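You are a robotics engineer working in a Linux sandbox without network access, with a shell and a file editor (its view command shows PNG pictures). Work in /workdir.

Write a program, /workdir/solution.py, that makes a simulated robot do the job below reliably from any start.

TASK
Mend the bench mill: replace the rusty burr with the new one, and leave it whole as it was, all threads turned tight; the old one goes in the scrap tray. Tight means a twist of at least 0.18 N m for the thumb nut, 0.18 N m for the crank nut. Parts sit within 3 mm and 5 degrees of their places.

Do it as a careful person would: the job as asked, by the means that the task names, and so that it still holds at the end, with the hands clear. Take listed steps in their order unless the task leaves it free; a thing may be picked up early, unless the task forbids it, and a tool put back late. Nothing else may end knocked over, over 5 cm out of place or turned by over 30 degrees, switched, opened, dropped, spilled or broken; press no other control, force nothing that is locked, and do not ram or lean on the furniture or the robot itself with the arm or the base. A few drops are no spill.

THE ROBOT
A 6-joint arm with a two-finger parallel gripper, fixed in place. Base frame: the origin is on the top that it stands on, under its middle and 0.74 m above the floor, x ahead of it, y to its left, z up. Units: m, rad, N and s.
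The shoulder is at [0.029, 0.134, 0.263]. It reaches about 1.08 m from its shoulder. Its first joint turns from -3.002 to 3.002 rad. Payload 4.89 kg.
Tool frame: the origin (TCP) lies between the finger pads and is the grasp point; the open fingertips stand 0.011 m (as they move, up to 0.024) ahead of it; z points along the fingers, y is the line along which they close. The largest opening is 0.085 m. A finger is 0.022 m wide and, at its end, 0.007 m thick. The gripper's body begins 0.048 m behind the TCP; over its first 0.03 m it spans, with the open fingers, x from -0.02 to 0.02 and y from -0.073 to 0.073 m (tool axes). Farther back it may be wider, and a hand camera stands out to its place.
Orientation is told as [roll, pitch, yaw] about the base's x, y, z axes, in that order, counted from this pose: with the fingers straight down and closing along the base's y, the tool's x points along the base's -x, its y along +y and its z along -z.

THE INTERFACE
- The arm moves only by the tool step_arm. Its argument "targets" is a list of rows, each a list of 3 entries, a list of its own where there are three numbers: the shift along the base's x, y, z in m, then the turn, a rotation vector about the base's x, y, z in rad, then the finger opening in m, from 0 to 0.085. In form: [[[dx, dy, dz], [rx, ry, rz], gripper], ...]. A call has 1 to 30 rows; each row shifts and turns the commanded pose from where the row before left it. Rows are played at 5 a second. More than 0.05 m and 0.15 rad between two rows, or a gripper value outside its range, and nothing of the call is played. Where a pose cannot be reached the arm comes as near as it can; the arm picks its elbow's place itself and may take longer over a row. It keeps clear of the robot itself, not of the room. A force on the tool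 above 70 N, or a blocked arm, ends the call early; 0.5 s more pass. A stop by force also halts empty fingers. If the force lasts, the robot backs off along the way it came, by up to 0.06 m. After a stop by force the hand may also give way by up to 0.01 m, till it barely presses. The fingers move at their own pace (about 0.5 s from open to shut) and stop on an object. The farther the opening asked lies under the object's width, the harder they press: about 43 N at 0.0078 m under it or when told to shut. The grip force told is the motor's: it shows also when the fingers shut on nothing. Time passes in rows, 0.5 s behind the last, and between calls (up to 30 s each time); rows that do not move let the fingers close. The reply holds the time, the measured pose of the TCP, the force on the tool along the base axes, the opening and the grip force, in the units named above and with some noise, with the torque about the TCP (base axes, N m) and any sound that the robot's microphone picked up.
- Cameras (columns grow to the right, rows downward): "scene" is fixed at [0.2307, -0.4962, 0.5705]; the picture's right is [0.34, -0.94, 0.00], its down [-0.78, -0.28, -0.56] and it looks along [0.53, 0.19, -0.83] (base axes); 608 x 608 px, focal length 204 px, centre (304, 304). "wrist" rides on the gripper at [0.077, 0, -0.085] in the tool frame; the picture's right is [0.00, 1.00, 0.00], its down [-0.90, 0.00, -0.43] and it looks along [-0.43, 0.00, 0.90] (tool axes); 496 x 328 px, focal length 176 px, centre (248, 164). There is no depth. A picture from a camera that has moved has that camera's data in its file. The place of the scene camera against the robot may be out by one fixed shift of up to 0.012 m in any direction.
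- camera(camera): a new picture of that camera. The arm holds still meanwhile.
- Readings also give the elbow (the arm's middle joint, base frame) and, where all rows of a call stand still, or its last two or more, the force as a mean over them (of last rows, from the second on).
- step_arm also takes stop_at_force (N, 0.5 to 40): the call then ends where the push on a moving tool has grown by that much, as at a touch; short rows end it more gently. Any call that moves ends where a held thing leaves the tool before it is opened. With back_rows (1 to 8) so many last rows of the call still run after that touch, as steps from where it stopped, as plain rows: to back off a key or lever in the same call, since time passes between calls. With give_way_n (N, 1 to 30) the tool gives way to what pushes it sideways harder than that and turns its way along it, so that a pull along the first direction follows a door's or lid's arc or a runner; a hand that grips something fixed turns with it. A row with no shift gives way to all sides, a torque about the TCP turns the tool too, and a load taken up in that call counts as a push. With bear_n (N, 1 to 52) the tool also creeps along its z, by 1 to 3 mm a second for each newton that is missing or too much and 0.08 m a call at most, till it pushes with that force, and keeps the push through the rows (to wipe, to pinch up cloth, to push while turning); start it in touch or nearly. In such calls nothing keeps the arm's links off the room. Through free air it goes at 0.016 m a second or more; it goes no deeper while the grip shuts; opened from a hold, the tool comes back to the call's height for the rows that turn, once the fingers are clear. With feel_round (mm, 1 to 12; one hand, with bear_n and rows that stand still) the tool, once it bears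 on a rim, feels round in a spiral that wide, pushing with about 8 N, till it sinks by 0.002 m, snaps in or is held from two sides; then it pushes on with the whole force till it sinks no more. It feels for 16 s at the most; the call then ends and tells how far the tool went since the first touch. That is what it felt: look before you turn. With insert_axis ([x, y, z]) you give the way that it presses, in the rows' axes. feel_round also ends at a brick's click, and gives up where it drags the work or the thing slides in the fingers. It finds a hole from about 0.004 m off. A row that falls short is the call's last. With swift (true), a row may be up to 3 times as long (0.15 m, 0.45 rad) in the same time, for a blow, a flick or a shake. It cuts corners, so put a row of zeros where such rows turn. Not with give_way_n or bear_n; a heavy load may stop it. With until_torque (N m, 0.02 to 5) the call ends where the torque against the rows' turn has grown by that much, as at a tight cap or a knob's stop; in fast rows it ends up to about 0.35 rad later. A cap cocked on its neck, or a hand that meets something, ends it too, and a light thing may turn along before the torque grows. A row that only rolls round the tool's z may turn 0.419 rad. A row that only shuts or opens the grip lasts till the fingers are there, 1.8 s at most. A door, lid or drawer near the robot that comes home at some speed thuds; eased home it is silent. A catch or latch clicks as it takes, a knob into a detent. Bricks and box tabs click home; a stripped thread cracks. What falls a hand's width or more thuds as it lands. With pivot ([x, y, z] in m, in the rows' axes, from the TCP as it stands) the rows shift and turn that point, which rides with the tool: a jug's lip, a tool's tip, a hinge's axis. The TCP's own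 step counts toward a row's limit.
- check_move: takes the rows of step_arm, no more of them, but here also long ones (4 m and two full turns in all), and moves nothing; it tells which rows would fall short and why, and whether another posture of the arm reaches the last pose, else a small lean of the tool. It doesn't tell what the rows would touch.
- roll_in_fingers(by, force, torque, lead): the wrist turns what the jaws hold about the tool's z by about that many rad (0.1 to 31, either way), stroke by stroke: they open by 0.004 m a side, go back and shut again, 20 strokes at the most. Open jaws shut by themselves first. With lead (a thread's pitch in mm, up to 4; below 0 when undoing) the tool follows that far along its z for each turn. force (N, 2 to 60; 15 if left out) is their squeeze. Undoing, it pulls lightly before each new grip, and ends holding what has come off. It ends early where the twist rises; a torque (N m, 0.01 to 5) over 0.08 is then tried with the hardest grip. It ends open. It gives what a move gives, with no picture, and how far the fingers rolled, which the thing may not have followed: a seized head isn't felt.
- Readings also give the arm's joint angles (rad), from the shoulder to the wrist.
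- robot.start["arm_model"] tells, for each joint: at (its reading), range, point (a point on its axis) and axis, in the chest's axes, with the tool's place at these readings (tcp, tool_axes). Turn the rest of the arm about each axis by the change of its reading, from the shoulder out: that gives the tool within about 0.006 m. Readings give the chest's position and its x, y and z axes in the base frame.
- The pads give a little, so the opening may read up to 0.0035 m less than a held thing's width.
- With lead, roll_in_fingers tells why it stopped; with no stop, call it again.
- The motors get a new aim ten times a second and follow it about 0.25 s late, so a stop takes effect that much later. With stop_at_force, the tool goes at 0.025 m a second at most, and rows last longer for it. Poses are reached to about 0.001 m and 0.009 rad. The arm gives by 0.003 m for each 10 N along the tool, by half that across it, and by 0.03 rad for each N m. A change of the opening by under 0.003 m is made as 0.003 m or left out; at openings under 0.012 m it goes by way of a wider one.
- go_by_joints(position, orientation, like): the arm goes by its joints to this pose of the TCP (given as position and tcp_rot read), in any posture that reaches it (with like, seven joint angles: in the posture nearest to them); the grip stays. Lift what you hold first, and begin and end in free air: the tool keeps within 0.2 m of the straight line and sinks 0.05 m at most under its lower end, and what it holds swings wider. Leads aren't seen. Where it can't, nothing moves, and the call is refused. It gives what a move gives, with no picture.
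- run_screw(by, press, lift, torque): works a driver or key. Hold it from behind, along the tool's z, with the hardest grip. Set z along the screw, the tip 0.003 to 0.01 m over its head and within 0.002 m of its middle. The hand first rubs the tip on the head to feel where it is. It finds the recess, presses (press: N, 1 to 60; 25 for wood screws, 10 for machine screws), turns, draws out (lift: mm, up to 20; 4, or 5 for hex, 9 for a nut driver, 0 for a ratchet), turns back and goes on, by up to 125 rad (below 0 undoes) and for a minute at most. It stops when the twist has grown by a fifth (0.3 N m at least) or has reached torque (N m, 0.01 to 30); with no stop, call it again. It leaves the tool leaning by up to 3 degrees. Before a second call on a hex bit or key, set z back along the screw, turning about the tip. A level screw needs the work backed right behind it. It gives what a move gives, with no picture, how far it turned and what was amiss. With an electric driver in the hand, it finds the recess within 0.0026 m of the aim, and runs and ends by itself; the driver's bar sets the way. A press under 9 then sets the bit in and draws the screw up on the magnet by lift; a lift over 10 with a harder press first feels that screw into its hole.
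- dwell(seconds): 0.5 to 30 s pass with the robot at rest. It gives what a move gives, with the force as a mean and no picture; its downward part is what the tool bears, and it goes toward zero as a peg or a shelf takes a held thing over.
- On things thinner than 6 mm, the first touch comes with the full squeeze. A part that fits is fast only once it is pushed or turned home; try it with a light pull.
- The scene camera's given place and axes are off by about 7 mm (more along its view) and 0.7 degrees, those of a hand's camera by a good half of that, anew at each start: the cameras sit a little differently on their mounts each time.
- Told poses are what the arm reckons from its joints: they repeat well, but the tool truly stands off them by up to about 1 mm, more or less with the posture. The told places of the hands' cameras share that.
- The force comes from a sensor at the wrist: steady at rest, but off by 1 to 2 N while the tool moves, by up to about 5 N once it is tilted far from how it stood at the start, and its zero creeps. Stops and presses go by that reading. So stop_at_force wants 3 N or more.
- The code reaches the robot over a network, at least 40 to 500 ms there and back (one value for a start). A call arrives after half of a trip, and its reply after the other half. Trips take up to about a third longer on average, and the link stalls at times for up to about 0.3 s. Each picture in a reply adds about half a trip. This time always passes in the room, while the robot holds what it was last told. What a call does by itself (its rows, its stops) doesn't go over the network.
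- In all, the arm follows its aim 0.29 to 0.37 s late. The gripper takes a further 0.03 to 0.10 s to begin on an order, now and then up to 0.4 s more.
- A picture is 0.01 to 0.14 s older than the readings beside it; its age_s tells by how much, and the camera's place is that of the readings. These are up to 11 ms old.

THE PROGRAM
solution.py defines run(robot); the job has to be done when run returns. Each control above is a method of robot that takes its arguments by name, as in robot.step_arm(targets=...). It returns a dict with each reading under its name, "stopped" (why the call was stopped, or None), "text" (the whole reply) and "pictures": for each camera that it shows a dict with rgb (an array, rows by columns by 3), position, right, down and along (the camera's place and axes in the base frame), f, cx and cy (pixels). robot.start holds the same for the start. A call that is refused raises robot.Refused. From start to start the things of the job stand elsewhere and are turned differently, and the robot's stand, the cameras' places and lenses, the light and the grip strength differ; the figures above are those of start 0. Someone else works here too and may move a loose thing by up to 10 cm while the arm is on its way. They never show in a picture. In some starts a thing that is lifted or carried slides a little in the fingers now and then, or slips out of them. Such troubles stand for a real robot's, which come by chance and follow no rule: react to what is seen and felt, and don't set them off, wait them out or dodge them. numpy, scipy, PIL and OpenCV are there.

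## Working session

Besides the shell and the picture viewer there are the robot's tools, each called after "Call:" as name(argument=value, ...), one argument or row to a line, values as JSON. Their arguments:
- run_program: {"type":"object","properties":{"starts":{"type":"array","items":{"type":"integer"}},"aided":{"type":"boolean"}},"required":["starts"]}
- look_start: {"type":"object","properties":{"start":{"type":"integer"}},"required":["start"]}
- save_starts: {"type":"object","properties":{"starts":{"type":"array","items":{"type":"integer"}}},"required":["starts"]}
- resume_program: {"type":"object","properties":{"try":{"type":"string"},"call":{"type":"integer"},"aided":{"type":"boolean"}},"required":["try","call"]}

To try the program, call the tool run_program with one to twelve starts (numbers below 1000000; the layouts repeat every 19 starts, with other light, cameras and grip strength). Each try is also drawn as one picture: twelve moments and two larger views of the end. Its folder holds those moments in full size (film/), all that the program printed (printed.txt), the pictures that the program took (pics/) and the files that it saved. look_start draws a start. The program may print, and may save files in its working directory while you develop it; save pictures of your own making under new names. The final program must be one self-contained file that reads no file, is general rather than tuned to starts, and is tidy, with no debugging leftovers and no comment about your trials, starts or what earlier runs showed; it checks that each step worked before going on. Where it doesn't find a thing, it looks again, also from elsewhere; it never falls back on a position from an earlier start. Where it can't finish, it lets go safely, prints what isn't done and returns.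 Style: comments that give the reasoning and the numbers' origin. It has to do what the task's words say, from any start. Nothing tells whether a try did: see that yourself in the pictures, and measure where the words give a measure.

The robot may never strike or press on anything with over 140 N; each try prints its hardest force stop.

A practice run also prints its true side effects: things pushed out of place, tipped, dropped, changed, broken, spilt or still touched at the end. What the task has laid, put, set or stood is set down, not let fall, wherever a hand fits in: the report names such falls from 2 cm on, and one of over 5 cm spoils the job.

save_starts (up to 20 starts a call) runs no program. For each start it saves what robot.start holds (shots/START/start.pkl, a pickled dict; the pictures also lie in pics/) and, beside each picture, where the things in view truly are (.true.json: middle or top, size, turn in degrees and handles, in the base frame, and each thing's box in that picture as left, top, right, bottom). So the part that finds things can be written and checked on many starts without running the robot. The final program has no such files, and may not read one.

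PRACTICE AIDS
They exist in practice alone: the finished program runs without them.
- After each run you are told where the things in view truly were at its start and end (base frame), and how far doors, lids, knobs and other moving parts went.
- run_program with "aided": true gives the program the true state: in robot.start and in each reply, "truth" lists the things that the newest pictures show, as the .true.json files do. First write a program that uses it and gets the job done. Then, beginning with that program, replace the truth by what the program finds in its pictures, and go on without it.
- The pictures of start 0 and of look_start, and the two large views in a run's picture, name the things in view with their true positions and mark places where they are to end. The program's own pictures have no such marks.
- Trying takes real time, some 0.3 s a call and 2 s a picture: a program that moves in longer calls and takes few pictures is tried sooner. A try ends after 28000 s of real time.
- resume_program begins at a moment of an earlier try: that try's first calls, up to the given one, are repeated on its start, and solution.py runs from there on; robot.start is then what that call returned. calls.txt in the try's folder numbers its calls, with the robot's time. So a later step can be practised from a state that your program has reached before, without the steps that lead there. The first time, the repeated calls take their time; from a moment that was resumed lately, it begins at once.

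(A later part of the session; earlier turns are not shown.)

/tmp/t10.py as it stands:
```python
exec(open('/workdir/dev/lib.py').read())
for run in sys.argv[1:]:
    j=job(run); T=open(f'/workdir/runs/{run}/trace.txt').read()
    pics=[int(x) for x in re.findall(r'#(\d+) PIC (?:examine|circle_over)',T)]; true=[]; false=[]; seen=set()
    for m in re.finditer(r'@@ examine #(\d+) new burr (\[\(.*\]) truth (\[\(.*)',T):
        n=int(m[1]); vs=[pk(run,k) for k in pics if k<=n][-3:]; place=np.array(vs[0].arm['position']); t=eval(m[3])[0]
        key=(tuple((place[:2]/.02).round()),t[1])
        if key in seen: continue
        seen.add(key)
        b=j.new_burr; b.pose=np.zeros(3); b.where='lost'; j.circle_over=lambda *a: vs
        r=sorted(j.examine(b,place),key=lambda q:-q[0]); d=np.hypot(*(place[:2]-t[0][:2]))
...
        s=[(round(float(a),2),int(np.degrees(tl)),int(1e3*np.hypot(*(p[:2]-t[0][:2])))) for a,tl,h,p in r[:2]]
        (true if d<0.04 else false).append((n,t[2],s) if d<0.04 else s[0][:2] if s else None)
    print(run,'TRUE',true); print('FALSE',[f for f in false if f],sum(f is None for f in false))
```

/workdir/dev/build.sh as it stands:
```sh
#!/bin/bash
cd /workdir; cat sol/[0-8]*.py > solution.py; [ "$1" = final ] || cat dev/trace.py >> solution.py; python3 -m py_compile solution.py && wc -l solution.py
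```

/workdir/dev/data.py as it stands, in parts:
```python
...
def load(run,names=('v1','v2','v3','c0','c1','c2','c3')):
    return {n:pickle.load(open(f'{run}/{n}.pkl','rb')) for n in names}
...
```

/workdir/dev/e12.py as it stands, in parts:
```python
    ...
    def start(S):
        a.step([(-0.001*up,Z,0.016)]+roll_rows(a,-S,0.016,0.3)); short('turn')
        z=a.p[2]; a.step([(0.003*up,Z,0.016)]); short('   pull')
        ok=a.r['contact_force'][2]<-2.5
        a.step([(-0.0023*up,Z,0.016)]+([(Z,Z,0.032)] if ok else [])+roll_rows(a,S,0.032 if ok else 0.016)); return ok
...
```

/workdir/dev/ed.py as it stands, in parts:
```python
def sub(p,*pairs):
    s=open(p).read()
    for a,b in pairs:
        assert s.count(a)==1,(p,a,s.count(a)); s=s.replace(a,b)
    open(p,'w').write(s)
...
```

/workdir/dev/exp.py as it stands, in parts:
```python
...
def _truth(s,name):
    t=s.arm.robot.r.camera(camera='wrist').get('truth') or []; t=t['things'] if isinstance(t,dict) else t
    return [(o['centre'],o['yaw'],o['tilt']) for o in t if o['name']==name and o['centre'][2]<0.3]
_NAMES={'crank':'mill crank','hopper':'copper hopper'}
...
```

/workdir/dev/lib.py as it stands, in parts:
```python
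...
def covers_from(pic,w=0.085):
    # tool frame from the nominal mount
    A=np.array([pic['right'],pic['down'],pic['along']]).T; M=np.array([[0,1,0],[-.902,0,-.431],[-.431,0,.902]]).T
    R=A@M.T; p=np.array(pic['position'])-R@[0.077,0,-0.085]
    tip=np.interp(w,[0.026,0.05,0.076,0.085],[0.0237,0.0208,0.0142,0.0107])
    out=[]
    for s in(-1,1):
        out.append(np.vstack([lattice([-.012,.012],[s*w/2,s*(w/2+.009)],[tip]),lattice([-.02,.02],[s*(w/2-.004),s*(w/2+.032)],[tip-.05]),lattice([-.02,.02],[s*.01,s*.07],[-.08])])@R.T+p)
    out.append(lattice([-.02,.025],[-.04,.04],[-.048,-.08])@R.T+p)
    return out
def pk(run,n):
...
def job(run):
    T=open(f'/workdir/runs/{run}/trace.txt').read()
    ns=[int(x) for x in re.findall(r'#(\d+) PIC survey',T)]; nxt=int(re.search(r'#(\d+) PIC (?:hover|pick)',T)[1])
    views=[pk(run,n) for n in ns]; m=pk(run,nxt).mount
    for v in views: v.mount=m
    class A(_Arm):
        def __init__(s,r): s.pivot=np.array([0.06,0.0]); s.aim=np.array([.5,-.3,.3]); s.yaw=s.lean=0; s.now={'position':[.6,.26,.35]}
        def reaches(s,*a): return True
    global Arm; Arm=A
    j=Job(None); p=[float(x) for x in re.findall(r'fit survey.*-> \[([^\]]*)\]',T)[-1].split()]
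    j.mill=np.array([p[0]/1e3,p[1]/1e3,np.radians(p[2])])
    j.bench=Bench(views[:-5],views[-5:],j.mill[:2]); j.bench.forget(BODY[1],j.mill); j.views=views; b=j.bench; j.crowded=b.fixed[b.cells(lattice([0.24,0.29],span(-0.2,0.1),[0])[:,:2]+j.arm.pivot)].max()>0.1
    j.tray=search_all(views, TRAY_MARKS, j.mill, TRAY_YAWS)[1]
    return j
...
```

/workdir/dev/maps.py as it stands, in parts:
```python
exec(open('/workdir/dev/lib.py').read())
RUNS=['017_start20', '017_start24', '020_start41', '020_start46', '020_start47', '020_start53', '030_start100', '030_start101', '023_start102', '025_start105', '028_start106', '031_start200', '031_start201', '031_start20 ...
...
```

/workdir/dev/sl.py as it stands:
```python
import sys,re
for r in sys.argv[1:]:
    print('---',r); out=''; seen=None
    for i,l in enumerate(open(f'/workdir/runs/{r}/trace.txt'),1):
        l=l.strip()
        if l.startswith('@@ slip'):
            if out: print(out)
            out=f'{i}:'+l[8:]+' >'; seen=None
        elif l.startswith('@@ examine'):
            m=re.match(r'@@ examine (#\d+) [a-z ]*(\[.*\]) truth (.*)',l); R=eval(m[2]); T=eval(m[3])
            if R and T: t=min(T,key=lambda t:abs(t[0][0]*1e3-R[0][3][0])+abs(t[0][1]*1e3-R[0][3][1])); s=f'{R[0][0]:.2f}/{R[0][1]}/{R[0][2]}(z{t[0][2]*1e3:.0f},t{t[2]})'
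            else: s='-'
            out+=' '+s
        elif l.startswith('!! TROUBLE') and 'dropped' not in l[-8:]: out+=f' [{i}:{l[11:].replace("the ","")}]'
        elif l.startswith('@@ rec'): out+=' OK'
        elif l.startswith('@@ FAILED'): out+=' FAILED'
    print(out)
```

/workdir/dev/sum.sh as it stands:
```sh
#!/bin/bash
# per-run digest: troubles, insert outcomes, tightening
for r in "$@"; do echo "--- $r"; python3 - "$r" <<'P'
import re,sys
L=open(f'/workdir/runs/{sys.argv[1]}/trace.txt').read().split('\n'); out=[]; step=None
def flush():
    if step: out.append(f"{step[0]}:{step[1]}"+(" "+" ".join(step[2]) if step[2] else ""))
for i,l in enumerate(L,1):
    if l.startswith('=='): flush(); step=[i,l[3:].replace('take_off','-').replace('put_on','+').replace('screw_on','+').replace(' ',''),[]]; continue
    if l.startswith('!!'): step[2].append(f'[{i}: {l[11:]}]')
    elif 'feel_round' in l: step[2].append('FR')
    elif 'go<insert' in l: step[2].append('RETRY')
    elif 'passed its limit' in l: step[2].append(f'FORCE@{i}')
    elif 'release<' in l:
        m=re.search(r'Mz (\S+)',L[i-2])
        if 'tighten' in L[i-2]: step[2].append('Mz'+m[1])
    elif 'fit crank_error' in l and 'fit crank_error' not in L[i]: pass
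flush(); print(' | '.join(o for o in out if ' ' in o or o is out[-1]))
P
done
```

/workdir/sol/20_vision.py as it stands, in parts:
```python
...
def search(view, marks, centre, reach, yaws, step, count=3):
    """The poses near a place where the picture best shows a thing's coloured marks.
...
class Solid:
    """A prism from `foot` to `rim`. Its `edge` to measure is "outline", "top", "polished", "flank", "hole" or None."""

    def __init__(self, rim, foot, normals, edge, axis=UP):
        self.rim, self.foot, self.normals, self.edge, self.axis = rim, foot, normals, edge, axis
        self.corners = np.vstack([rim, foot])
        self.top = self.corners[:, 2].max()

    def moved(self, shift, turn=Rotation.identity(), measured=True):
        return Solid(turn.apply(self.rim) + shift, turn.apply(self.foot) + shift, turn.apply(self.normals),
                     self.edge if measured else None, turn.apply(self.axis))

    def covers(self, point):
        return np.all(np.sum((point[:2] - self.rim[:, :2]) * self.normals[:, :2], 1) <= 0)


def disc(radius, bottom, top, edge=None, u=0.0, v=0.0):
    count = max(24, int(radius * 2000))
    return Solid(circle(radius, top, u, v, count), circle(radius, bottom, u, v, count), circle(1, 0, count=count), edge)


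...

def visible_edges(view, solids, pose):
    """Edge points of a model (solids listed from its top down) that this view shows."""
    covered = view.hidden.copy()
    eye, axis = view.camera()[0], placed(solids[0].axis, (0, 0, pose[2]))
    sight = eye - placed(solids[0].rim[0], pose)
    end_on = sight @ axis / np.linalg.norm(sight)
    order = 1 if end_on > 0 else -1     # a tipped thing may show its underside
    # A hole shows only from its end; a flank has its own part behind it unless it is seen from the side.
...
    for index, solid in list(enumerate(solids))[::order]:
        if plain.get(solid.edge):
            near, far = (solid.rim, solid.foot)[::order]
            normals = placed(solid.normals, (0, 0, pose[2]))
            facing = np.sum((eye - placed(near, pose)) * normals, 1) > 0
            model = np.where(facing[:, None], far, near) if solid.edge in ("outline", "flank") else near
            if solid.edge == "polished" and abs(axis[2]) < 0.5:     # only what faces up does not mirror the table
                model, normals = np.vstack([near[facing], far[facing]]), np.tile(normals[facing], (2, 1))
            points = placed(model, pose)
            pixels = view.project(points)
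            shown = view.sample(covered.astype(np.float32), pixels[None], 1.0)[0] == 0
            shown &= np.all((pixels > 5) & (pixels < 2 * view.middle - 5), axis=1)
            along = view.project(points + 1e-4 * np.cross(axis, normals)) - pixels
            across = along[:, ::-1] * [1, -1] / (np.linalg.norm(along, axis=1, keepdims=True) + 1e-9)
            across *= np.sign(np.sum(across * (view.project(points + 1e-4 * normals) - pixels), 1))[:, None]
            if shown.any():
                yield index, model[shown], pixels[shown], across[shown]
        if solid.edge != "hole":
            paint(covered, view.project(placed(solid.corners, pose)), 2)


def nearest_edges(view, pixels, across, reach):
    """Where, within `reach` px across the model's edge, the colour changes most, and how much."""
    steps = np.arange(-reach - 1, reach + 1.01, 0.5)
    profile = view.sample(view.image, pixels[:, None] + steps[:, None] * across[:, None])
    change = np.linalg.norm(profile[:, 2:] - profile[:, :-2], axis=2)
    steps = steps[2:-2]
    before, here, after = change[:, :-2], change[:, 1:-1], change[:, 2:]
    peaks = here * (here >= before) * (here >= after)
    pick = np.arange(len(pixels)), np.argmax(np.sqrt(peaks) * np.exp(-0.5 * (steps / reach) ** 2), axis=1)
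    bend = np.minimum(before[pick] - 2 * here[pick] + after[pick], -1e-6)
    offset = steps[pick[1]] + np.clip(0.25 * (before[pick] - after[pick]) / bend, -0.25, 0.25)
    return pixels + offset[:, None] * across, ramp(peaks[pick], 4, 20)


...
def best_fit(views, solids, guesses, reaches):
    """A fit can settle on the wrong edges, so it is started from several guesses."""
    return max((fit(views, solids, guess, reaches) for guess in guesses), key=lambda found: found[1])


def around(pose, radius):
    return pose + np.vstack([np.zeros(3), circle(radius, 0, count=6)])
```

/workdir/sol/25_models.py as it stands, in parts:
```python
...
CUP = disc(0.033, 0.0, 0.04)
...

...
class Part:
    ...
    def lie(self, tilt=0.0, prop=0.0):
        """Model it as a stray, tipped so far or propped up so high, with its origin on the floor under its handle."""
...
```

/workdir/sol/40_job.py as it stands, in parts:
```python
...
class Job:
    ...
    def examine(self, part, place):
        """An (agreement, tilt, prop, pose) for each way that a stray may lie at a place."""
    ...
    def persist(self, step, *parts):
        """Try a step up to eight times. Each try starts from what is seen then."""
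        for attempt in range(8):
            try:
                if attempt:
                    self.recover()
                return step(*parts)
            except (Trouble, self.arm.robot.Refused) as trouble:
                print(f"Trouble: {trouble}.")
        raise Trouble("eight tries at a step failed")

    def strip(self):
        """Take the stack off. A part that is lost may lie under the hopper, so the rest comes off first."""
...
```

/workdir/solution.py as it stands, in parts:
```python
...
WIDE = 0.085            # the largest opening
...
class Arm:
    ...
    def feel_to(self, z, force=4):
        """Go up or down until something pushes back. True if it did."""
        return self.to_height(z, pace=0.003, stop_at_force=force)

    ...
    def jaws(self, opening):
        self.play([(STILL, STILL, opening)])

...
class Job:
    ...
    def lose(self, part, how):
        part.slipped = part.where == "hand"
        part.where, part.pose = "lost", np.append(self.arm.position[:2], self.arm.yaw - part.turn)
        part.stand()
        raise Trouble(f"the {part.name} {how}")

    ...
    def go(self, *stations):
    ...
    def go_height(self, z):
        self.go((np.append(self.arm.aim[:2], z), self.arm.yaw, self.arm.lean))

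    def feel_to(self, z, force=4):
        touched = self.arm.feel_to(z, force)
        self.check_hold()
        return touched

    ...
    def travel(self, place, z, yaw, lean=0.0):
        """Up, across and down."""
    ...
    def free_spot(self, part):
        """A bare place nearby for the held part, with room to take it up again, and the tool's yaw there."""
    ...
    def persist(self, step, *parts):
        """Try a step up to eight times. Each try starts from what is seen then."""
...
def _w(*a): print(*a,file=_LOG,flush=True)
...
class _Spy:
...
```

```bash
cd /workdir; free -m; df -h /workdir /tmp | cat; ps aux --sort=-rss | head -5 | cut -c1-160; sed -i 's/^        s=\[(round/        import resource; print(n,resource.getrusage(0).ru_maxrss>>10,end="; ",file=sys.stderr,flush=True)\n        s=[(round/' /tmp/t10.py; (ulimit -v 4000000; OMP_NUM_THREADS=1 OPENBLAS_NUM_THREADS=1 timeout 400 python3 /tmp/t10.py 036_start204 2>&1 | tail -c 2500)
```

```text
               total        used        free      shared  buff/cache   available
Mem:            3984         279        3802          13          53        3705
Swap:              0           0           0
Filesystem      Size  Used Avail Use% Mounted on
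/dev/vda        252G  6.0G   76G   8% /
/dev/vda        252G  6.0G   76G   8% /
USER       PID %CPU %MEM    VSZ   RSS TTY      STAT START   TIME COMMAND
root         1  0.3  0.3  66108 13952 ?        S<Ll 00:34   4:09 /process_api --firecracker-init --addr 0.0.0.0:2024 --max-ws-buffer-size 32768 --block-local-co
agent    11439  0.0  0.1   7112  4236 ?        R    23:24   0:00 ps aux --sort=-rss
agent      451  0.0  0.0   6220  3696 ?        Ss   00:34   0:00 bash /dev/fd/3
56 227; 64 284; 82 342; 90 370; 98 398; 110 426; 119 455; 127 483; 138 511; 146 540; 154 568; 174 624; 187 654; 195 683; 203 710; 230 795; 247 853; 255 882; 276 937; 294 965; 317 993; 335 1022; 343 1052; 351 1081; 361 1109; 369 1138; 398 1223; 406 1248; 417 1280; 425 1309; 434 1333; 447 1365; 463 1423; 473 1447; 489 1503; 545 1674; 573 1731; 581 1764; 591 1787; 599 1816; 607 1844; 680 1992; 703 2020; 036_start204 TRUE [(56, 90, [(0.74, 90, 0), (0.32, 180, 3)]), (255, 90, [(0.72, 90, 0), (0.26, 0, 6)]), (276, 90, [(0.81, 90, 1), (0.57, 0, 13)]), (294, 0, [(0.93, 0, 0), (0.76, 180, 0)]), (317, 180, [(0.87, 180, 0), (0.6, 0, 0)]), (335, 90, [(0.74, 90, 0), (0.3, 0, 10)]), (361, 90, [(0.71, 90, 0), (0.32, 0, 8)]), (680, 0, [(0.97, 0, 0), (0.72, 180, 0)]), (703, 0, [(0.94, 0, 0), (0.71, 180, 0)])]
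FALSE [(0.34, 90), (0.26, 90), (0.48, 90), (0.38, 90), (0.25, 90), (0.43, 90), (0.32, 90), (0.41, 90), (0.46, 90), (0.35, 90), (0.27, 90), (0.38, 90), (0.32, 90), (0.24, 90), (0.35, 90), (0.37, 90), (0.28, 90), (0.46, 90)] 16
```

```bash
cd /workdir; cat > dev/burr.py <<'E'
_NAMES['new burr']='burr'
def run(robot):
    s=Job(_Spy(robot)); s.persist(s.survey); b=s.new_burr
    for z,lean in [(0.075,-0.85),(0.13,-1.45)]:
        try:
            s.persist(s.pick,b); place,yaw=s.free_spot(b)
            s.travel(place,0.2,yaw,b.lean); s.go((np.append(place,0.2),yaw,lean)); s.feel_to(z); _w('@@ slip new burr',z,lean)
            s.arm.jaws(WIDE); s.arm.jaws(WIDE)
            try: s.lose(b,'dropped')
            except Trouble: pass
            s.go_height(0.25); s.go((s.arm.aim,s.arm.yaw,0.0)); s.persist(s.take_off,b); _w('@@ recovered',_truth(s,'burr'))
        except Trouble as t:
            _w('@@ FAILED',t); break
E
dev/build.sh; sed -i 's/for attempt in range(8):/for attempt in range(2):/' solution.py; cat dev/exp.py dev/burr.py >> solution.py; python3 -m py_compile solution.py
```

```text
1557 solution.py
```

Call:
run_program(
  starts=[201,204],
  aided=true,
)

```text
start 201: the program ran to its end; ended at 695 s after 311 calls; force stops 0; side effects: none; picture: runs/037_start201/film.png
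truly, at the start (base frame, m): bench mill middle [0.468, -0.348, 0.089], turned 13.0 degrees; grinding cone middle [0.468, -0.348, 0.086], turned 13.0 degrees; burr middle [0.268, -0.341, 0.011], turned 102.0 degrees; copper hopper middle [0.468, -0.348, 0.123], turned 13.0 degrees; mill crank middle [0.459, -0.307, 0.173], turned 103.0 degrees; thumb nut middle [0.398, -0.365, 0.112], turned 13.0 degrees; thumb nut middle [0.538, -0.331, 0.112], turned 13.0 degrees; crank nut middle [0.468, -0.348, 0.174], turned 13.0 degrees; rusty burr middle [0.468, -0.348, 0.087], turned 13.0 degrees; burr scrap top [0.702, -0.38, 0.004], turned 0.0 degrees; scrap tray middle [0.702, -0.38, 0.013], turned 0.0 degrees; leaflet middle [0.645, -0.07, 0.133], turned -1.0 degrees; white grounds cup middle [0.587, -0.595, 0.019], turned -14.0 degrees
truly, at the end (base frame, m): bench mill middle [0.468, -0.348, 0.089], turned 13.0 degrees; grinding cone middle [0.468, -0.348, 0.086], turned 13.0 degrees; burr middle [0.425, -0.601, 0.011], turned -114.0 degrees; copper hopper middle [0.468, -0.348, 0.123], turned 13.0 degrees; mill crank middle [0.459, -0.307, 0.173], turned 103.0 degrees; thumb nut middle [0.398, -0.365, 0.112], turned 13.0 degrees; thumb nut middle [0.538, -0.331, 0.112], turned 13.0 degrees; crank nut middle [0.468, -0.348, 0.174], turned 13.0 degrees; burr scrap top [0.702, -0.38, 0.004], turned 0.0 degrees; white grounds cup middle [0.587, -0.595, 0.019], turned -14.0 degrees; scrap tray middle [0.702, -0.38, 0.013], turned 0.0 degrees
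Trouble: the new burr does not stay upright.
Trouble: the new burr is not where the fingers shut.

start 204: the program ran to its end; ended at 363 s after 141 calls; force stops 0; side effects: none; picture: runs/037_start204/film.png
truly, at the start (base frame, m): bench mill middle [0.505, -0.275, 0.089], turned -4.0 degrees; burr middle [0.418, -0.522, 0.011], turned -90.0 degrees; copper hopper middle [0.505, -0.275, 0.123], turned -4.0 degrees; mill crank middle [0.508, -0.233, 0.173], turned 86.0 degrees; thumb nut middle [0.433, -0.271, 0.112], turned -4.0 degrees; thumb nut middle [0.577, -0.28, 0.112], turned -4.0 degrees; crank nut middle [0.505, -0.275, 0.174], turned -4.0 degrees; rusty burr middle [0.505, -0.275, 0.087], turned -4.0 degrees; burr scrap top [0.752, -0.33, 0.004], turned 0.0 degrees
truly, at the end (base frame, m): bench mill middle [0.505, -0.275, 0.089], turned -4.0 degrees; burr middle [0.466, -0.522, 0.011], turned 140.0 degrees; white grounds cup middle [0.637, -0.545, 0.019], turned -14.0 degrees; scrap tray middle [0.752, -0.33, 0.013], turned 0.0 degrees
```

```bash
cd /workdir; python3 dev/sl.py 037_start201 037_start204 | cut -c1-900; grep -E "@@ examine|grasp<|feel_to<feel_to.*STOP|@@ rec" runs/037_start201/trace.txt | sed -e 's/  */ /g' | cut -c1-170 | head -50
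```

```text
--- 037_start201
56:new burr 0.075 -0.85 > - 0.89/180/0(z11,t180) 0.63/90/0(z25,t90) - 0.62/90/0(z25,t90) 0.64/90/0(z25,t90) 0.90/180/0(z11,t180) 0.65/90/0(z25,t90) 0.87/180/0(z11,t180) [567:new burr does not stay upright] 0.60/90/0(z25,t90) 0.68/90/0(z25,t90) 0.72/90/0(z25,t90) 0.72/90/0(z25,t90) - [845:new burr is not where fingers shut] [846:eight tries at a step failed] FAILED
--- 037_start204
54:new burr 0.075 -0.85 > - 0.75/90/0(z25,t90) 0.96/0/0(z11,t0) OK
240:new burr 0.13 -1.45 > 0.90/180/0(z11,t180) 0.73/90/0(z25,t90) 0.98/0/0(z11,t0) OK
#22 50.0 grasp<take [ 267.9 -338. 31.9] [0.0, 0.628, 1.431] F [-2.2, 0.5, 0.4] Mz 0.25 w 0.0493 j1 -1.175 
@@ examine #41 new burr [(0.908, 180, 0, [243, -285, 0]), (0.6, 0, 0, [243, -285, 0])] truth []
#45 109.5 grasp<take [ 247.6 -285.2 26.1] [0.002, 0.314, -0.01] F [0.1, -0.3, 0.9] Mz 0.02 w 0.0493 j1 -1.182 
@@ examine #71 new burr [(0.888, 180, 0, [288, -489, 0]), (0.6, 0, 0, [288, -489, 0])] truth [([0.289, -0.488, 0.011], -178.0, 180)]
#77 161.0 grasp<tip_over [ 284.7 -502.2 23.3] [0.008, 0.864, -1.827] F [0.0, 0.1, -1.5] Mz 0.04 w 0.0483 j1 -1.51 
@@ examine #90 new burr [(0.634, 90, 0, [286, -489, 74]), (0.584, 0, 24, [294, -473, 0])] truth [([0.286, -0.489, 0.025], 165.0, 90)]
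#95 201.3 grasp<tip_over [ 288.9 -477.6 34.7] [0.0, 0.867, 1.298] F [-2.8, 1.2, -0.1] Mz 0.4 w 0.0488 j1 -1.155 
@@ examine #109 new burr [(0.908, 180, 0, [286, -487, 0]), (0.6, 0, 0, [286, -487, 0])] truth []
#115 252.0 grasp<tip_over [ 282.7 -499.9 23.6] [0.003, 0.862, -1.829] F [0.4, -0.1, -1.1] Mz 0.05 w 0.0483 j1 -1.511 
@@ examine #128 new burr [(0.619, 90, 0, [288, -489, 78]), (0.577, 0, 32, [295, -471, 0])] truth [([0.289, -0.488, 0.025], 165.0, 90)]
@@ examine #136 new burr [(0.643, 90, 0, [288, -488, 73]), (0.361, 180, 0, [287, -489, 0])] truth [([0.289, -0.488, 0.025], 165.0, 90)]
#141 314.8 grasp<tip_over [ 291.9 -477.2 34.3] [-0.003, 0.86, 1.272] F [-3.0, 1.9, 0.5] Mz 0.44 w 0.0483 j1 -1.143 
@@ examine #155 new burr [(0.896, 180, 0, [289, -487, 0]), (0.598, 0, 0, [288, -487, 0])] truth [([0.289, -0.487, 0.011], 178.0, 180)]
#161 364.9 grasp<tip_over [ 285.1 -500.5 23.6] [-0.005, 0.862, -1.838] F [0.7, -0.1, -2.2] Mz 0.07 w 0.0483 j1 -1.506 
@@ examine #174 new burr [(0.649, 90, 0, [292, -489, 75]), (0.581, 0, 32, [299, -472, 0])] truth [([0.292, -0.489, 0.025], 166.0, 90)]
#179 404.9 grasp<tip_over [ 294.4 -477.7 34.8] [-0.002, 0.86, 1.314] F [-3.7, 1.1, 0.6] Mz 0.42 w 0.0493 j1 -1.152 
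@@ examine #193 new burr [(0.867, 180, 0, [292, -488, 0]), (0.6, 0, 0, [292, -487, 0])] truth [([0.292, -0.487, 0.011], -175.0, 180)]
#199 454.9 grasp<tip_over [ 288.4 -500.6 24.2] [0.002, 0.867, -1.829] F [1.4, 0.4, -0.2] Mz 0.08 w 0.0483 j1 -1.503 
@@ examine #215 new burr [(0.604, 90, 0, [307, -494, 77]), (0.59, 0, 16, [312, -476, 0])] truth [([0.308, -0.493, 0.025], 164.0, 90)]
@@ examine #223 new burr [(0.676, 90, 0, [307, -494, 253]), (0.585, 0, 32, [302, -515, 0])] truth [([0.308, -0.493, 0.025], 164.0, 90)]
#227 525.3 grasp<take [ 304.8 -502.2 34.3] [-0.002, 0.628, -1.875] F [1.0, 0.7, 1.9] Mz 0.11 w 0.0496 j1 -1.464 
@@ examine #244 new burr [(0.716, 90, 0, [323, -482, 100]), (0.577, 0, 8, [325, -464, 0])] truth [([0.324, -0.481, 0.025], 11.0, 90)]
#248 571.7 grasp<take [ 324.5 -487.6 34. ] [-0.007, 0.313, -1.316] F [1.2, -0.7, 0.4] Mz 0.06 w 0.0483 j1 -1.314 
@@ examine #269 new burr [(0.721, 90, 0, [450, -547, 23]), (0.262, 0, 0, [450, -560, 0])] truth [([0.45, -0.547, 0.025], -66.0, 90)]
#275 633.0 grasp<tip_over [ 460. -542.2 34.4] [0.002, 0.867, 0.405] F [-2.1, 0.3, 0.4] Mz 0.2 w 0.0483 j1 -0.873 
@@ examine #292 new burr [(0.884, 180, 0, [451, -547, 0]), (0.598, 0, 0, [451, -547, 0])] truth []
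#297 695.1 grasp<take [ 450.5 -547.4 26.3] [0.0, 0.007, 0.943] F [0.7, 0.4, -0.1] Mz 0.02 w 0.0189 j1 -1.15 
```

```bash
cd /workdir; grep "@@ examine" runs/037_start204/trace.txt | grep ", 90, " | cut -c1-110; cat > /tmp/t11.py <<'E'
exec(open('/workdir/dev/lib.py').read())
def pics(run,n):
    T=open(f'/workdir/runs/{run}/trace.txt').read()
    return [k for k in map(int,re.findall(r'#(\d+) PIC (?:examine|circle_over)',T)) if k<=n][-3:]
src=open('/workdir/sol/20_vision.py').read(); ve=src[src.index('def visible_edges'):src.index('def nearest_edges')]
cases=[('037_start201',90,(.286,-.489),254),('037_start201',128,(.288,-.489),256),('037_start201',174,(.292,-.489),255),('037_start201',215,(.307,-.494),255),('037_start201',269,(.45,-.547),203)]
for m in re.finditer(r'@@ examine #(\d+) new burr \[\(([\d.]+), 90, 0, \[(-?\d+), (-?\d+), (-?\d+)\]',open('/workdir/runs/037_start204/trace.txt').read()): cases.append(('037_start204',int(m[1]),(int(m[3])/1e3,int(m[4])/1e3),int(m[5])))
V={c:[pk(c[0],k) for k in pics(c[0],c[1])] for c in cases}
j=job('037_start201'); b=j.new_burr; b.lie(np.pi/2)
for th in (0.45,0.3,0.2):
    exec(ve.replace('> 0.45','> %s'%th),globals())
    print(th,[tuple(round(best_fit(V[c],b.solids,around(np.array([*c[2],np.radians(c[3]+fl)]),0.002),(5,3,2,1.5))[1],2) for fl in (0,180)) for c in cases])
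E
python3 /tmp/t11.py
```

```text
@@ examine #56 new burr [(0.75, 90, 0, [461, -532, 0]), (0.386, 180, 0, [464, -527, 0])] truth [([0.461, -0.53
@@ examine #115 new burr [(0.735, 90, 0, [466, -522, 0]), (0.253, 180, 0, [479, -525, 0])] truth [([0.466, -0.
0.45 [(0.61, 0.61), (0.63, 0.63), (0.6, 0.6), (0.61, 0.61), (0.73, 0.73), (0.75, 0.75), (0.72, 0.72)]
0.3 [(0.64, 0.61), (0.64, 0.59), (0.6, 0.59), (0.65, 0.66), (0.75, 0.69), (0.78, 0.72), (0.74, 0.68)]
0.2 [(0.65, 0.55), (0.63, 0.59), (0.67, 0.59), (0.65, 0.62), (0.77, 0.63), (0.73, 0.72), (0.72, 0.68)]
```

```bash
cd /workdir; cat > /tmp/t12.py <<'E'
exec(open('/workdir/dev/lib.py').read())
src=open('/workdir/sol/20_vision.py').read(); ve=src[src.index('def visible_edges'):src.index('def nearest_edges')]
for run in sys.argv[1:]:
    j=job(run); T=open(f'/workdir/runs/{run}/trace.txt').read()
    pics=[int(x) for x in re.findall(r'#(\d+) PIC (?:examine|circle_over)',T)]; seen=set()
    for m in re.finditer(r'@@ examine #(\d+) ([a-z ]*) (\[\(.*\]) truth (\[\(.*)',T):
        n=int(m[1]); name=m[2]; R=eval(m[3])[0]
        if 'burr' in name or R[0]<0.6: continue
        t=min(eval(m[4]),key=lambda t:np.hypot(t[0][0]-R[3][0]/1e3,t[0][1]-R[3][1]/1e3))
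        if t[2] in (0,180) or str(t) in seen or np.hypot(t[0][0]-R[3][0]/1e3,t[0][1]-R[3][1]/1e3)>0.05 or name=='crank': continue
        seen.add(str(t)); part=next(p for p in j.parts if p.name==name)
        for p in j.stack: p.where='lost' if j.stack.index(p)<=j.stack.index(part) else 'mill'
        vs=[pk(run,k) for k in [k for k in pics if k<=n][-3:]]; place=np.array(vs[0].arm['position']); j.circle_over=lambda *a: vs; out=[]
        for th in (0.45,0.2):
            exec(ve.replace('> 0.45','> %s'%th),globals()); part.pose=np.array([0,0,np.radians(R[3][2])])
            r=sorted(j.examine(part,place),key=lambda q:-q[0]); out.append([(round(float(a),2),int(np.degrees(tl)),int(p[2]*57.3%360)) for a,tl,h,p in r[:2]])
        print(run[-3:],n,name,t[2],*out,flush=True)
E
export OMP_NUM_THREADS=1 OPENBLAS_NUM_THREADS=1; (timeout 500 python3 /tmp/t12.py 035_start201 034_start201 033_start201 > /tmp/o1 2>&1 &  timeout 500 python3 /tmp/t12.py 035_start204 035_start208 034_start208 033_start204 > /tmp/o2 2>&1; wait); cat /tmp/o1 /tmp/o2
```

```text
201 75 crank nut 90 [(0.88, 90, 252), (0.6, 0, 0)] [(0.83, 90, 252), (0.6, 0, 0)]
201 805 thumb nut 90 [(0.68, 90, 271), (0.66, 50, 77)] [(0.66, 50, 59), (0.64, 90, 276)]
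201 852 thumb nut 90 [(0.89, 90, 217), (0.7, 50, 28)] [(0.79, 90, 216), (0.69, 50, 20)]
201 877 thumb nut 90 [(0.97, 90, 207), (0.72, 50, 10)] [(0.86, 90, 206), (0.67, 50, 19)]
201 1053 thumb nut 90 [(0.93, 90, 74), (0.64, 50, 155)] [(0.91, 90, 73), (0.64, 50, 155)]
204 853 thumb nut 90 [(0.86, 90, 344), (0.67, 50, 0)] [(0.81, 90, 343), (0.66, 50, 0)]
204 875 thumb nut 90 [(0.91, 90, 12), (0.63, 50, 25)] [(0.85, 90, 12), (0.67, 50, 288)]
208 136 crank nut 90 [(0.81, 90, 224), (0.6, 0, 0)] [(0.74, 90, 223), (0.6, 0, 0)]
208 895 thumb nut 90 [(0.93, 90, 46), (0.66, 50, 34)] [(0.73, 90, 45), (0.61, 50, 33)]
```

```bash
cd /workdir; python3 - <<'E'
exec(open('dev/ed.py').read())
sub('sol/20_vision.py',
 ('''    """A prism from `foot` to `rim`. Its `edge` to measure is "outline", "top", "polished", "flank", "hole" or None."""
''','''    """A prism from `foot` to `rim`, with the kind of `edge` by which it is measured, if any."""
'''),
 ('''    # A hole shows only from its end; a flank has its own part behind it unless it is seen from the side.
    plain = {"outline": True, "top": True, "polished": True, "hole": abs(end_on) > 0.45, "flank": abs(end_on) < 0.7}
''','''    plain = {"outline": True, "top": True, "polished": True,
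             "hole": abs(end_on) > 0.45, "bore": abs(end_on) > 0.2,     # these close up when seen from the side
             "flank": abs(end_on) < 0.7}                                # from the end, its own part is behind it
'''),
 ('''        if solid.edge != "hole":''','''        if solid.edge not in ("hole", "bore"):'''))
sub('sol/25_models.py',
 ('''BURR = [disc(0.02, 0.022, 0.022, "hole"), disc(0.0249, 0.0, 0.022, "polished"), disc(0.017, 0.0, 0.0, "hole")]''',
  '''BURR = [disc(0.02, 0.022, 0.022, "bore"), disc(0.0249, 0.0, 0.022, "polished"), disc(0.017, 0.0, 0.0, "bore")]'''))
E
dev/build.sh
```

```text
1558 solution.py
```

Call:
run_program(
  starts=[8,203,27,20],
  aided=true,
)

```text
start 8: the program ran to its end; ended at 1808 s after 649 calls; force stops 0; side effects: none; picture: runs/038_start8/film.png
truly, at the start (base frame, m): bench mill middle [0.426, -0.368, 0.089], turned 45.0 degrees; grinding cone middle [0.426, -0.367, 0.086], turned 45.0 degrees; burr middle [0.228, -0.217, 0.011], turned 166.0 degrees; copper hopper middle [0.426, -0.367, 0.123], turned 45.0 degrees; mill crank middle [0.396, -0.338, 0.172], turned 135.0 degrees; thumb nut middle [0.375, -0.419, 0.112], turned 45.0 degrees; thumb nut middle [0.477, -0.316, 0.112], turned 45.0 degrees; crank nut middle [0.426, -0.368, 0.174], turned 45.0 degrees; burr scrap top [0.652, -0.33, 0.004], turned 0.0 degrees; leaflet middle [0.444, 0.002, 0.133], turned 3.0 degrees
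truly, at the end (base frame, m): bench mill middle [0.424, -0.366, 0.089], turned 45.0 degrees; grinding cone middle [0.424, -0.366, 0.086], turned 45.0 degrees; burr middle [0.424, -0.366, 0.087], turned 118.0 degrees; copper hopper middle [0.425, -0.366, 0.123], turned 45.0 degrees; mill crank middle [0.396, -0.335, 0.172], turned 132.0 degrees; thumb nut middle [0.374, -0.417, 0.112], turned 48.0 degrees; thumb nut middle [0.475, -0.315, 0.112], turned 68.0 degrees; crank nut middle [0.424, -0.366, 0.174], turned 5.0 degrees; rusty burr middle [0.649, -0.331, 0.015], turned 64.0 degrees; burr scrap top [0.652, -0.33, 0.004], turned 0.0 degrees; leaflet middle [0.489, -0.018, 0.133], turned 6.0 degrees
The mill has its new burr and is whole again; the rusty burr is in the tray.
sim end 1808.0

start 203: the program ran to its end; ended at 1197 s after 489 calls; force stops 0; side effects: none; picture: runs/038_start203/film.png
truly, at the start (base frame, m): bench mill middle [0.423, -0.287, 0.089], turned -2.0 degrees; grinding cone middle [0.423, -0.287, 0.086], turned -2.0 degrees; burr middle [0.307, -0.491, 0.011], turned -45.0 degrees; copper hopper middle [0.423, -0.287, 0.123], turned -2.0 degrees; mill crank middle [0.424, -0.245, 0.173], turned 88.0 degrees; thumb nut middle [0.351, -0.285, 0.112], turned -2.0 degrees; thumb nut middle [0.495, -0.289, 0.112], turned -2.0 degrees; crank nut middle [0.423, -0.287, 0.174], turned -2.0 degrees; rusty burr middle [0.423, -0.287, 0.087], turned -2.0 degrees; burr scrap top [0.652, -0.33, 0.004], turned 0.0 degrees
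truly, at the end (base frame, m): bench mill middle [0.423, -0.285, 0.089], turned -2.0 degrees; grinding cone middle [0.422, -0.285, 0.086], turned -2.0 degrees; burr middle [0.422, -0.286, 0.087], turned -42.0 degrees; copper hopper middle [0.423, -0.285, 0.123], turned -2.0 degrees; mill crank middle [0.423, -0.244, 0.172], turned 89.0 degrees; thumb nut middle [0.351, -0.283, 0.112], turned 6.0 degrees; thumb nut middle [0.494, -0.288, 0.112], turned -8.0 degrees; crank nut middle [0.423, -0.285, 0.174], turned -159.0 degrees; rusty burr middle [0.649, -0.327, 0.015], turned 12.0 degrees; burr scrap top [0.652, -0.33, 0.004], turned 0.0 degrees; leaflet middle [0.635, -0.029, 0.133], turned 11.0 degrees
The mill has its new burr and is whole again; the rusty burr is in the tray.
sim end 1196.9

start 27: the program ran to its end; ended at 1183 s after 511 calls; force stops 0; side effects: none; picture: runs/038_start27/film.png
truly, at the start (base frame, m): bench mill middle [0.426, -0.368, 0.089], turned 45.0 degrees; grinding cone middle [0.426, -0.367, 0.086], turned 45.0 degrees; burr middle [0.228, -0.217, 0.011], turned 166.0 degrees; copper hopper middle [0.426, -0.367, 0.123], turned 45.0 degrees; mill crank middle [0.396, -0.338, 0.172], turned 135.0 degrees; thumb nut middle [0.375, -0.419, 0.112], turned 45.0 degrees; thumb nut middle [0.477, -0.316, 0.112], turned 45.0 degrees; crank nut middle [0.426, -0.368, 0.174], turned 45.0 degrees; burr scrap top [0.652, -0.33, 0.004], turned 0.0 degrees; leaflet middle [0.444, 0.002, 0.133], turned 3.0 degrees
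truly, at the end (base frame, m): bench mill middle [0.424, -0.366, 0.089], turned 45.0 degrees; grinding cone middle [0.424, -0.366, 0.086], turned 45.0 degrees; burr middle [0.424, -0.366, 0.087], turned 117.0 degrees; copper hopper middle [0.425, -0.366, 0.123], turned 45.0 degrees; mill crank middle [0.395, -0.336, 0.172], turned 133.0 degrees; thumb nut middle [0.374, -0.417, 0.112], turned 48.0 degrees; thumb nut middle [0.475, -0.315, 0.112], turned 62.0 degrees; crank nut middle [0.424, -0.366, 0.174], turned -152.0 degrees; rusty burr middle [0.651, -0.327, 0.015], turned 45.0 degrees; burr scrap top [0.652, -0.33, 0.004], turned 0.0 degrees; leaflet middle [0.482, -0.013, 0.133], turned 5.0 degrees
The mill has its new burr and is whole again; the rusty burr is in the tray.
sim end 1182.7

start 20: the program ran to its end; ended at 1169 s after 497 calls; force stops 0; side effects: none; picture: runs/038_start20/film.png
truly, at the start (base frame, m): bench mill middle [0.501, -0.326, 0.089], turned -10.0 degrees; grinding cone middle [0.501, -0.326, 0.086], turned -10.0 degrees; burr middle [0.271, -0.344, 0.011], turned 89.0 degrees; copper hopper middle [0.501, -0.326, 0.123], turned -10.0 degrees; mill crank middle [0.508, -0.284, 0.173], turned 80.0 degrees; thumb nut middle [0.43, -0.314, 0.112], turned -10.0 degrees; thumb nut middle [0.572, -0.338, 0.112], turned -10.0 degrees; crank nut middle [0.501, -0.326, 0.174], turned -10.0 degrees; rusty burr middle [0.501, -0.326, 0.087], turned -10.0 degrees; burr scrap top [0.702, -0.33, 0.004], turned 0.0 degrees; leaflet middle [0.64, -0.006, 0.133], turned -2.0 degrees
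truly, at the end (base frame, m): bench mill middle [0.5, -0.324, 0.089], turned -10.0 degrees; burr middle [0.5, -0.325, 0.087], turned 57.0 degrees; copper hopper middle [0.501, -0.324, 0.123], turned -10.0 degrees; mill crank middle [0.507, -0.283, 0.172], turned 81.0 degrees; thumb nut middle [0.429, -0.312, 0.112], turned -97.0 degrees; thumb nut middle [0.571, -0.337, 0.112], turned -95.0 degrees; crank nut middle [0.5, -0.324, 0.174], turned -153.0 degrees; rusty burr middle [0.701, -0.325, 0.015], turned -7.0 degrees; burr scrap top [0.702, -0.33, 0.004], turned 0.0 degrees; leaflet middle [0.64, -0.006, 0.133], turned -2.0 degrees
The mill has its new burr and is whole again; the rusty burr is in the tray.
sim end 1169.4
```

```bash
cd /workdir; dev/sum.sh 038_start8 038_start27 038_start203 038_start20; grep -l go_by_joints dev/* ; python3 - <<'E'
import re
for r in ('038_start8','038_start27'):
    print(r); j=9; at=''; step=''
    for l in open(f'/workdir/runs/{r}/trace.txt'):
        if l.startswith('=='): step=l[3:].strip()
        m=re.search(r' j1 (\S+)',l)
        if m and float(m[1])<j: j=float(m[1]); at=step+' '+' '.join(l.split()[2:7])
        m=re.search(r"\('leaflet', (\[.*?\]), (\S+),",l)
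        if m: print('  ',m[1],m[2],'min j1 since',j,at,'| now',step); j=9
E
```

```text
--- 038_start8
333:+hopper FR | 365:+thumbnut Mz0.29 | 460:+thumbnut Mz0.27 | 584:+cranknut Mz0.27 | 926:+cranknut Mz0.29 | 1002:withdraw
--- 038_start27
339:+hopper FR | 371:+thumbnut Mz0.35 | 466:+thumbnut Mz0.3 | 560:+crank FR | 591:+cranknut Mz0.3 | 676:withdraw
--- 038_start203
354:+thumbnut Mz0.27 | 449:+thumbnut Mz0.35 | 572:+cranknut Mz0.24 | 647:withdraw
--- 038_start20
351:+thumbnut Mz0.27 | 447:+thumbnut FR Mz0.28 | 545:+crank FR | 579:+cranknut FR Mz0.26 | 654:withdraw
038_start8
   [0.444, 0.002, 0.133] 3.0 min j1 since -0.262 survey go<travel [579.9 -0.2 449.9] [0.0, | now survey
   [0.456, -0.002, 0.133] 4.0 min j1 since -0.963 survey go<travel [ 457.2 -334.7 450.2] | now survey
   [0.465, -0.006, 0.133] 4.0 min j1 since -1.051 survey go<travel [ 425.3 -367.7 450.1] | now survey
   [0.473, -0.008, 0.133] 4.0 min j1 since -1.051 survey survey<persist [ 426. -367.8 250. | now take_off crank
   [0.477, -0.012, 0.133] 5.0 min j1 since -1.189 take_off thumb nut go<travel [ 374.6 -418.8 249.8] | now take_off thumb nut
   [0.479, -0.013, 0.133] 5.0 min j1 since -1.189 take_off thumb nut unscrew<take_off [ 375. -417.9 131.5] | now take_off hopper
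   [0.481, -0.013, 0.133] 5.0 min j1 since -1.166 scrap rusty burr go<reach_in [ 425.3 -370.6 249.7] | now scrap rusty burr
   [0.482, -0.013, 0.133] 5.0 min j1 since -1.166 scrap rusty burr grasp<take_off [ 424.9 -370.5 108.1] | now scrap rusty burr
   [0.488, -0.018, 0.133] 6.0 min j1 since -1.365 put_on crank go<travel [ 259.5 -298. 86.6] | now put_on crank
   [0.489, -0.018, 0.133] 6.0 min j1 since -1.365 put_on crank go<travel [ 259.6 -298.3 76.8] | now put_on crank
038_start27
   [0.444, 0.002, 0.133] 3.0 min j1 since -0.26 survey go<travel [579.8 0.2 450.1] [0.0, | now survey
   [0.455, -0.002, 0.133] 4.0 min j1 since -0.96 survey go<travel [ 457.3 -334.8 450.1] | now survey
   [0.465, -0.006, 0.133] 4.0 min j1 since -1.049 survey go<travel [ 424.7 -367.3 450.3] | now survey
   [0.473, -0.008, 0.133] 4.0 min j1 since -1.051 take_off crank nut unscrew<take_off [ 426.1 -367.8 193.7] | now take_off crank
   [0.477, -0.012, 0.133] 5.0 min j1 since -1.183 take_off thumb nut go<travel [ 375.8 -419.3 249.6] | now take_off thumb nut
   [0.479, -0.013, 0.133] 5.0 min j1 since -1.185 take_off thumb nut go<reach_in [ 375.3 -418.6 249.6] | now take_off hopper
   [0.482, -0.013, 0.133] 5.0 min j1 since -1.168 scrap rusty burr go<travel [ 424.3 -367.2 250.3] | now scrap rusty burr
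```

```bash
cd /workdir; python3 - <<'E'
import pickle,glob,numpy as np
d=pickle.load(open(sorted(glob.glob('shots/*/start.pkl'))[0],'rb'))
for k,v in d['arm_model'].items(): print(k,np.round(v,3).tolist() if not isinstance(v,str) else v)
print(d['joint angles'],d['position'],d['elbow'])
E
ls runs/038_start8/film | head -20
```

```text
at [0.229, 0.258, 0.0, 1.515, 1.773, 1.57, 0.228]
range [[-2.967, 2.967], [-1.658, 1.955], [0.0, 0.0], [0.035, 2.862], [-1.152, 4.765], [-2.967, 2.967], [-3.054, 3.054]]
point [[0.06, 0.0, 0.0], [0.029, 0.134, 0.0], [0.029, 0.134, 0.0], [0.164, 0.031, 0.411], [0.538, 0.118, 0.332], [0.509, 0.242, 0.332], [0.607, 0.265, 0.232]]
axis [[0.0, 0.0, 1.0], [-0.227, 0.974, 0.0], [0.0, 0.0, 0.0], [-0.227, 0.974, 0.0], [0.227, -0.974, 0.0], [-0.974, -0.227, -0.0], [0.0, 0.001, -1.0]]
00_0s.png
01_63s.png
02_120s.png
03_204s.png
04_286s.png
05_453s.png
06_624s.png
07_911s.png
08_1066s.png
09_1311s.png
10_1533s.png
11_1808s.pngTraceback (most recent call last):
  File "<stdin>", line 3, in <module>
    return _wrapfunc(a, 'round', decimals=decimals, out=out)
    return _wrapit(obj, method, *args, **kwds)
    result = getattr(arr, method)(*args, **kwds)
numpy._core._exceptions._UFuncOutputCastingError: Cannot cast ufunc 'multiply' output from dtype('float64') to dtype('bool') with casting rule 'same_kind'
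```

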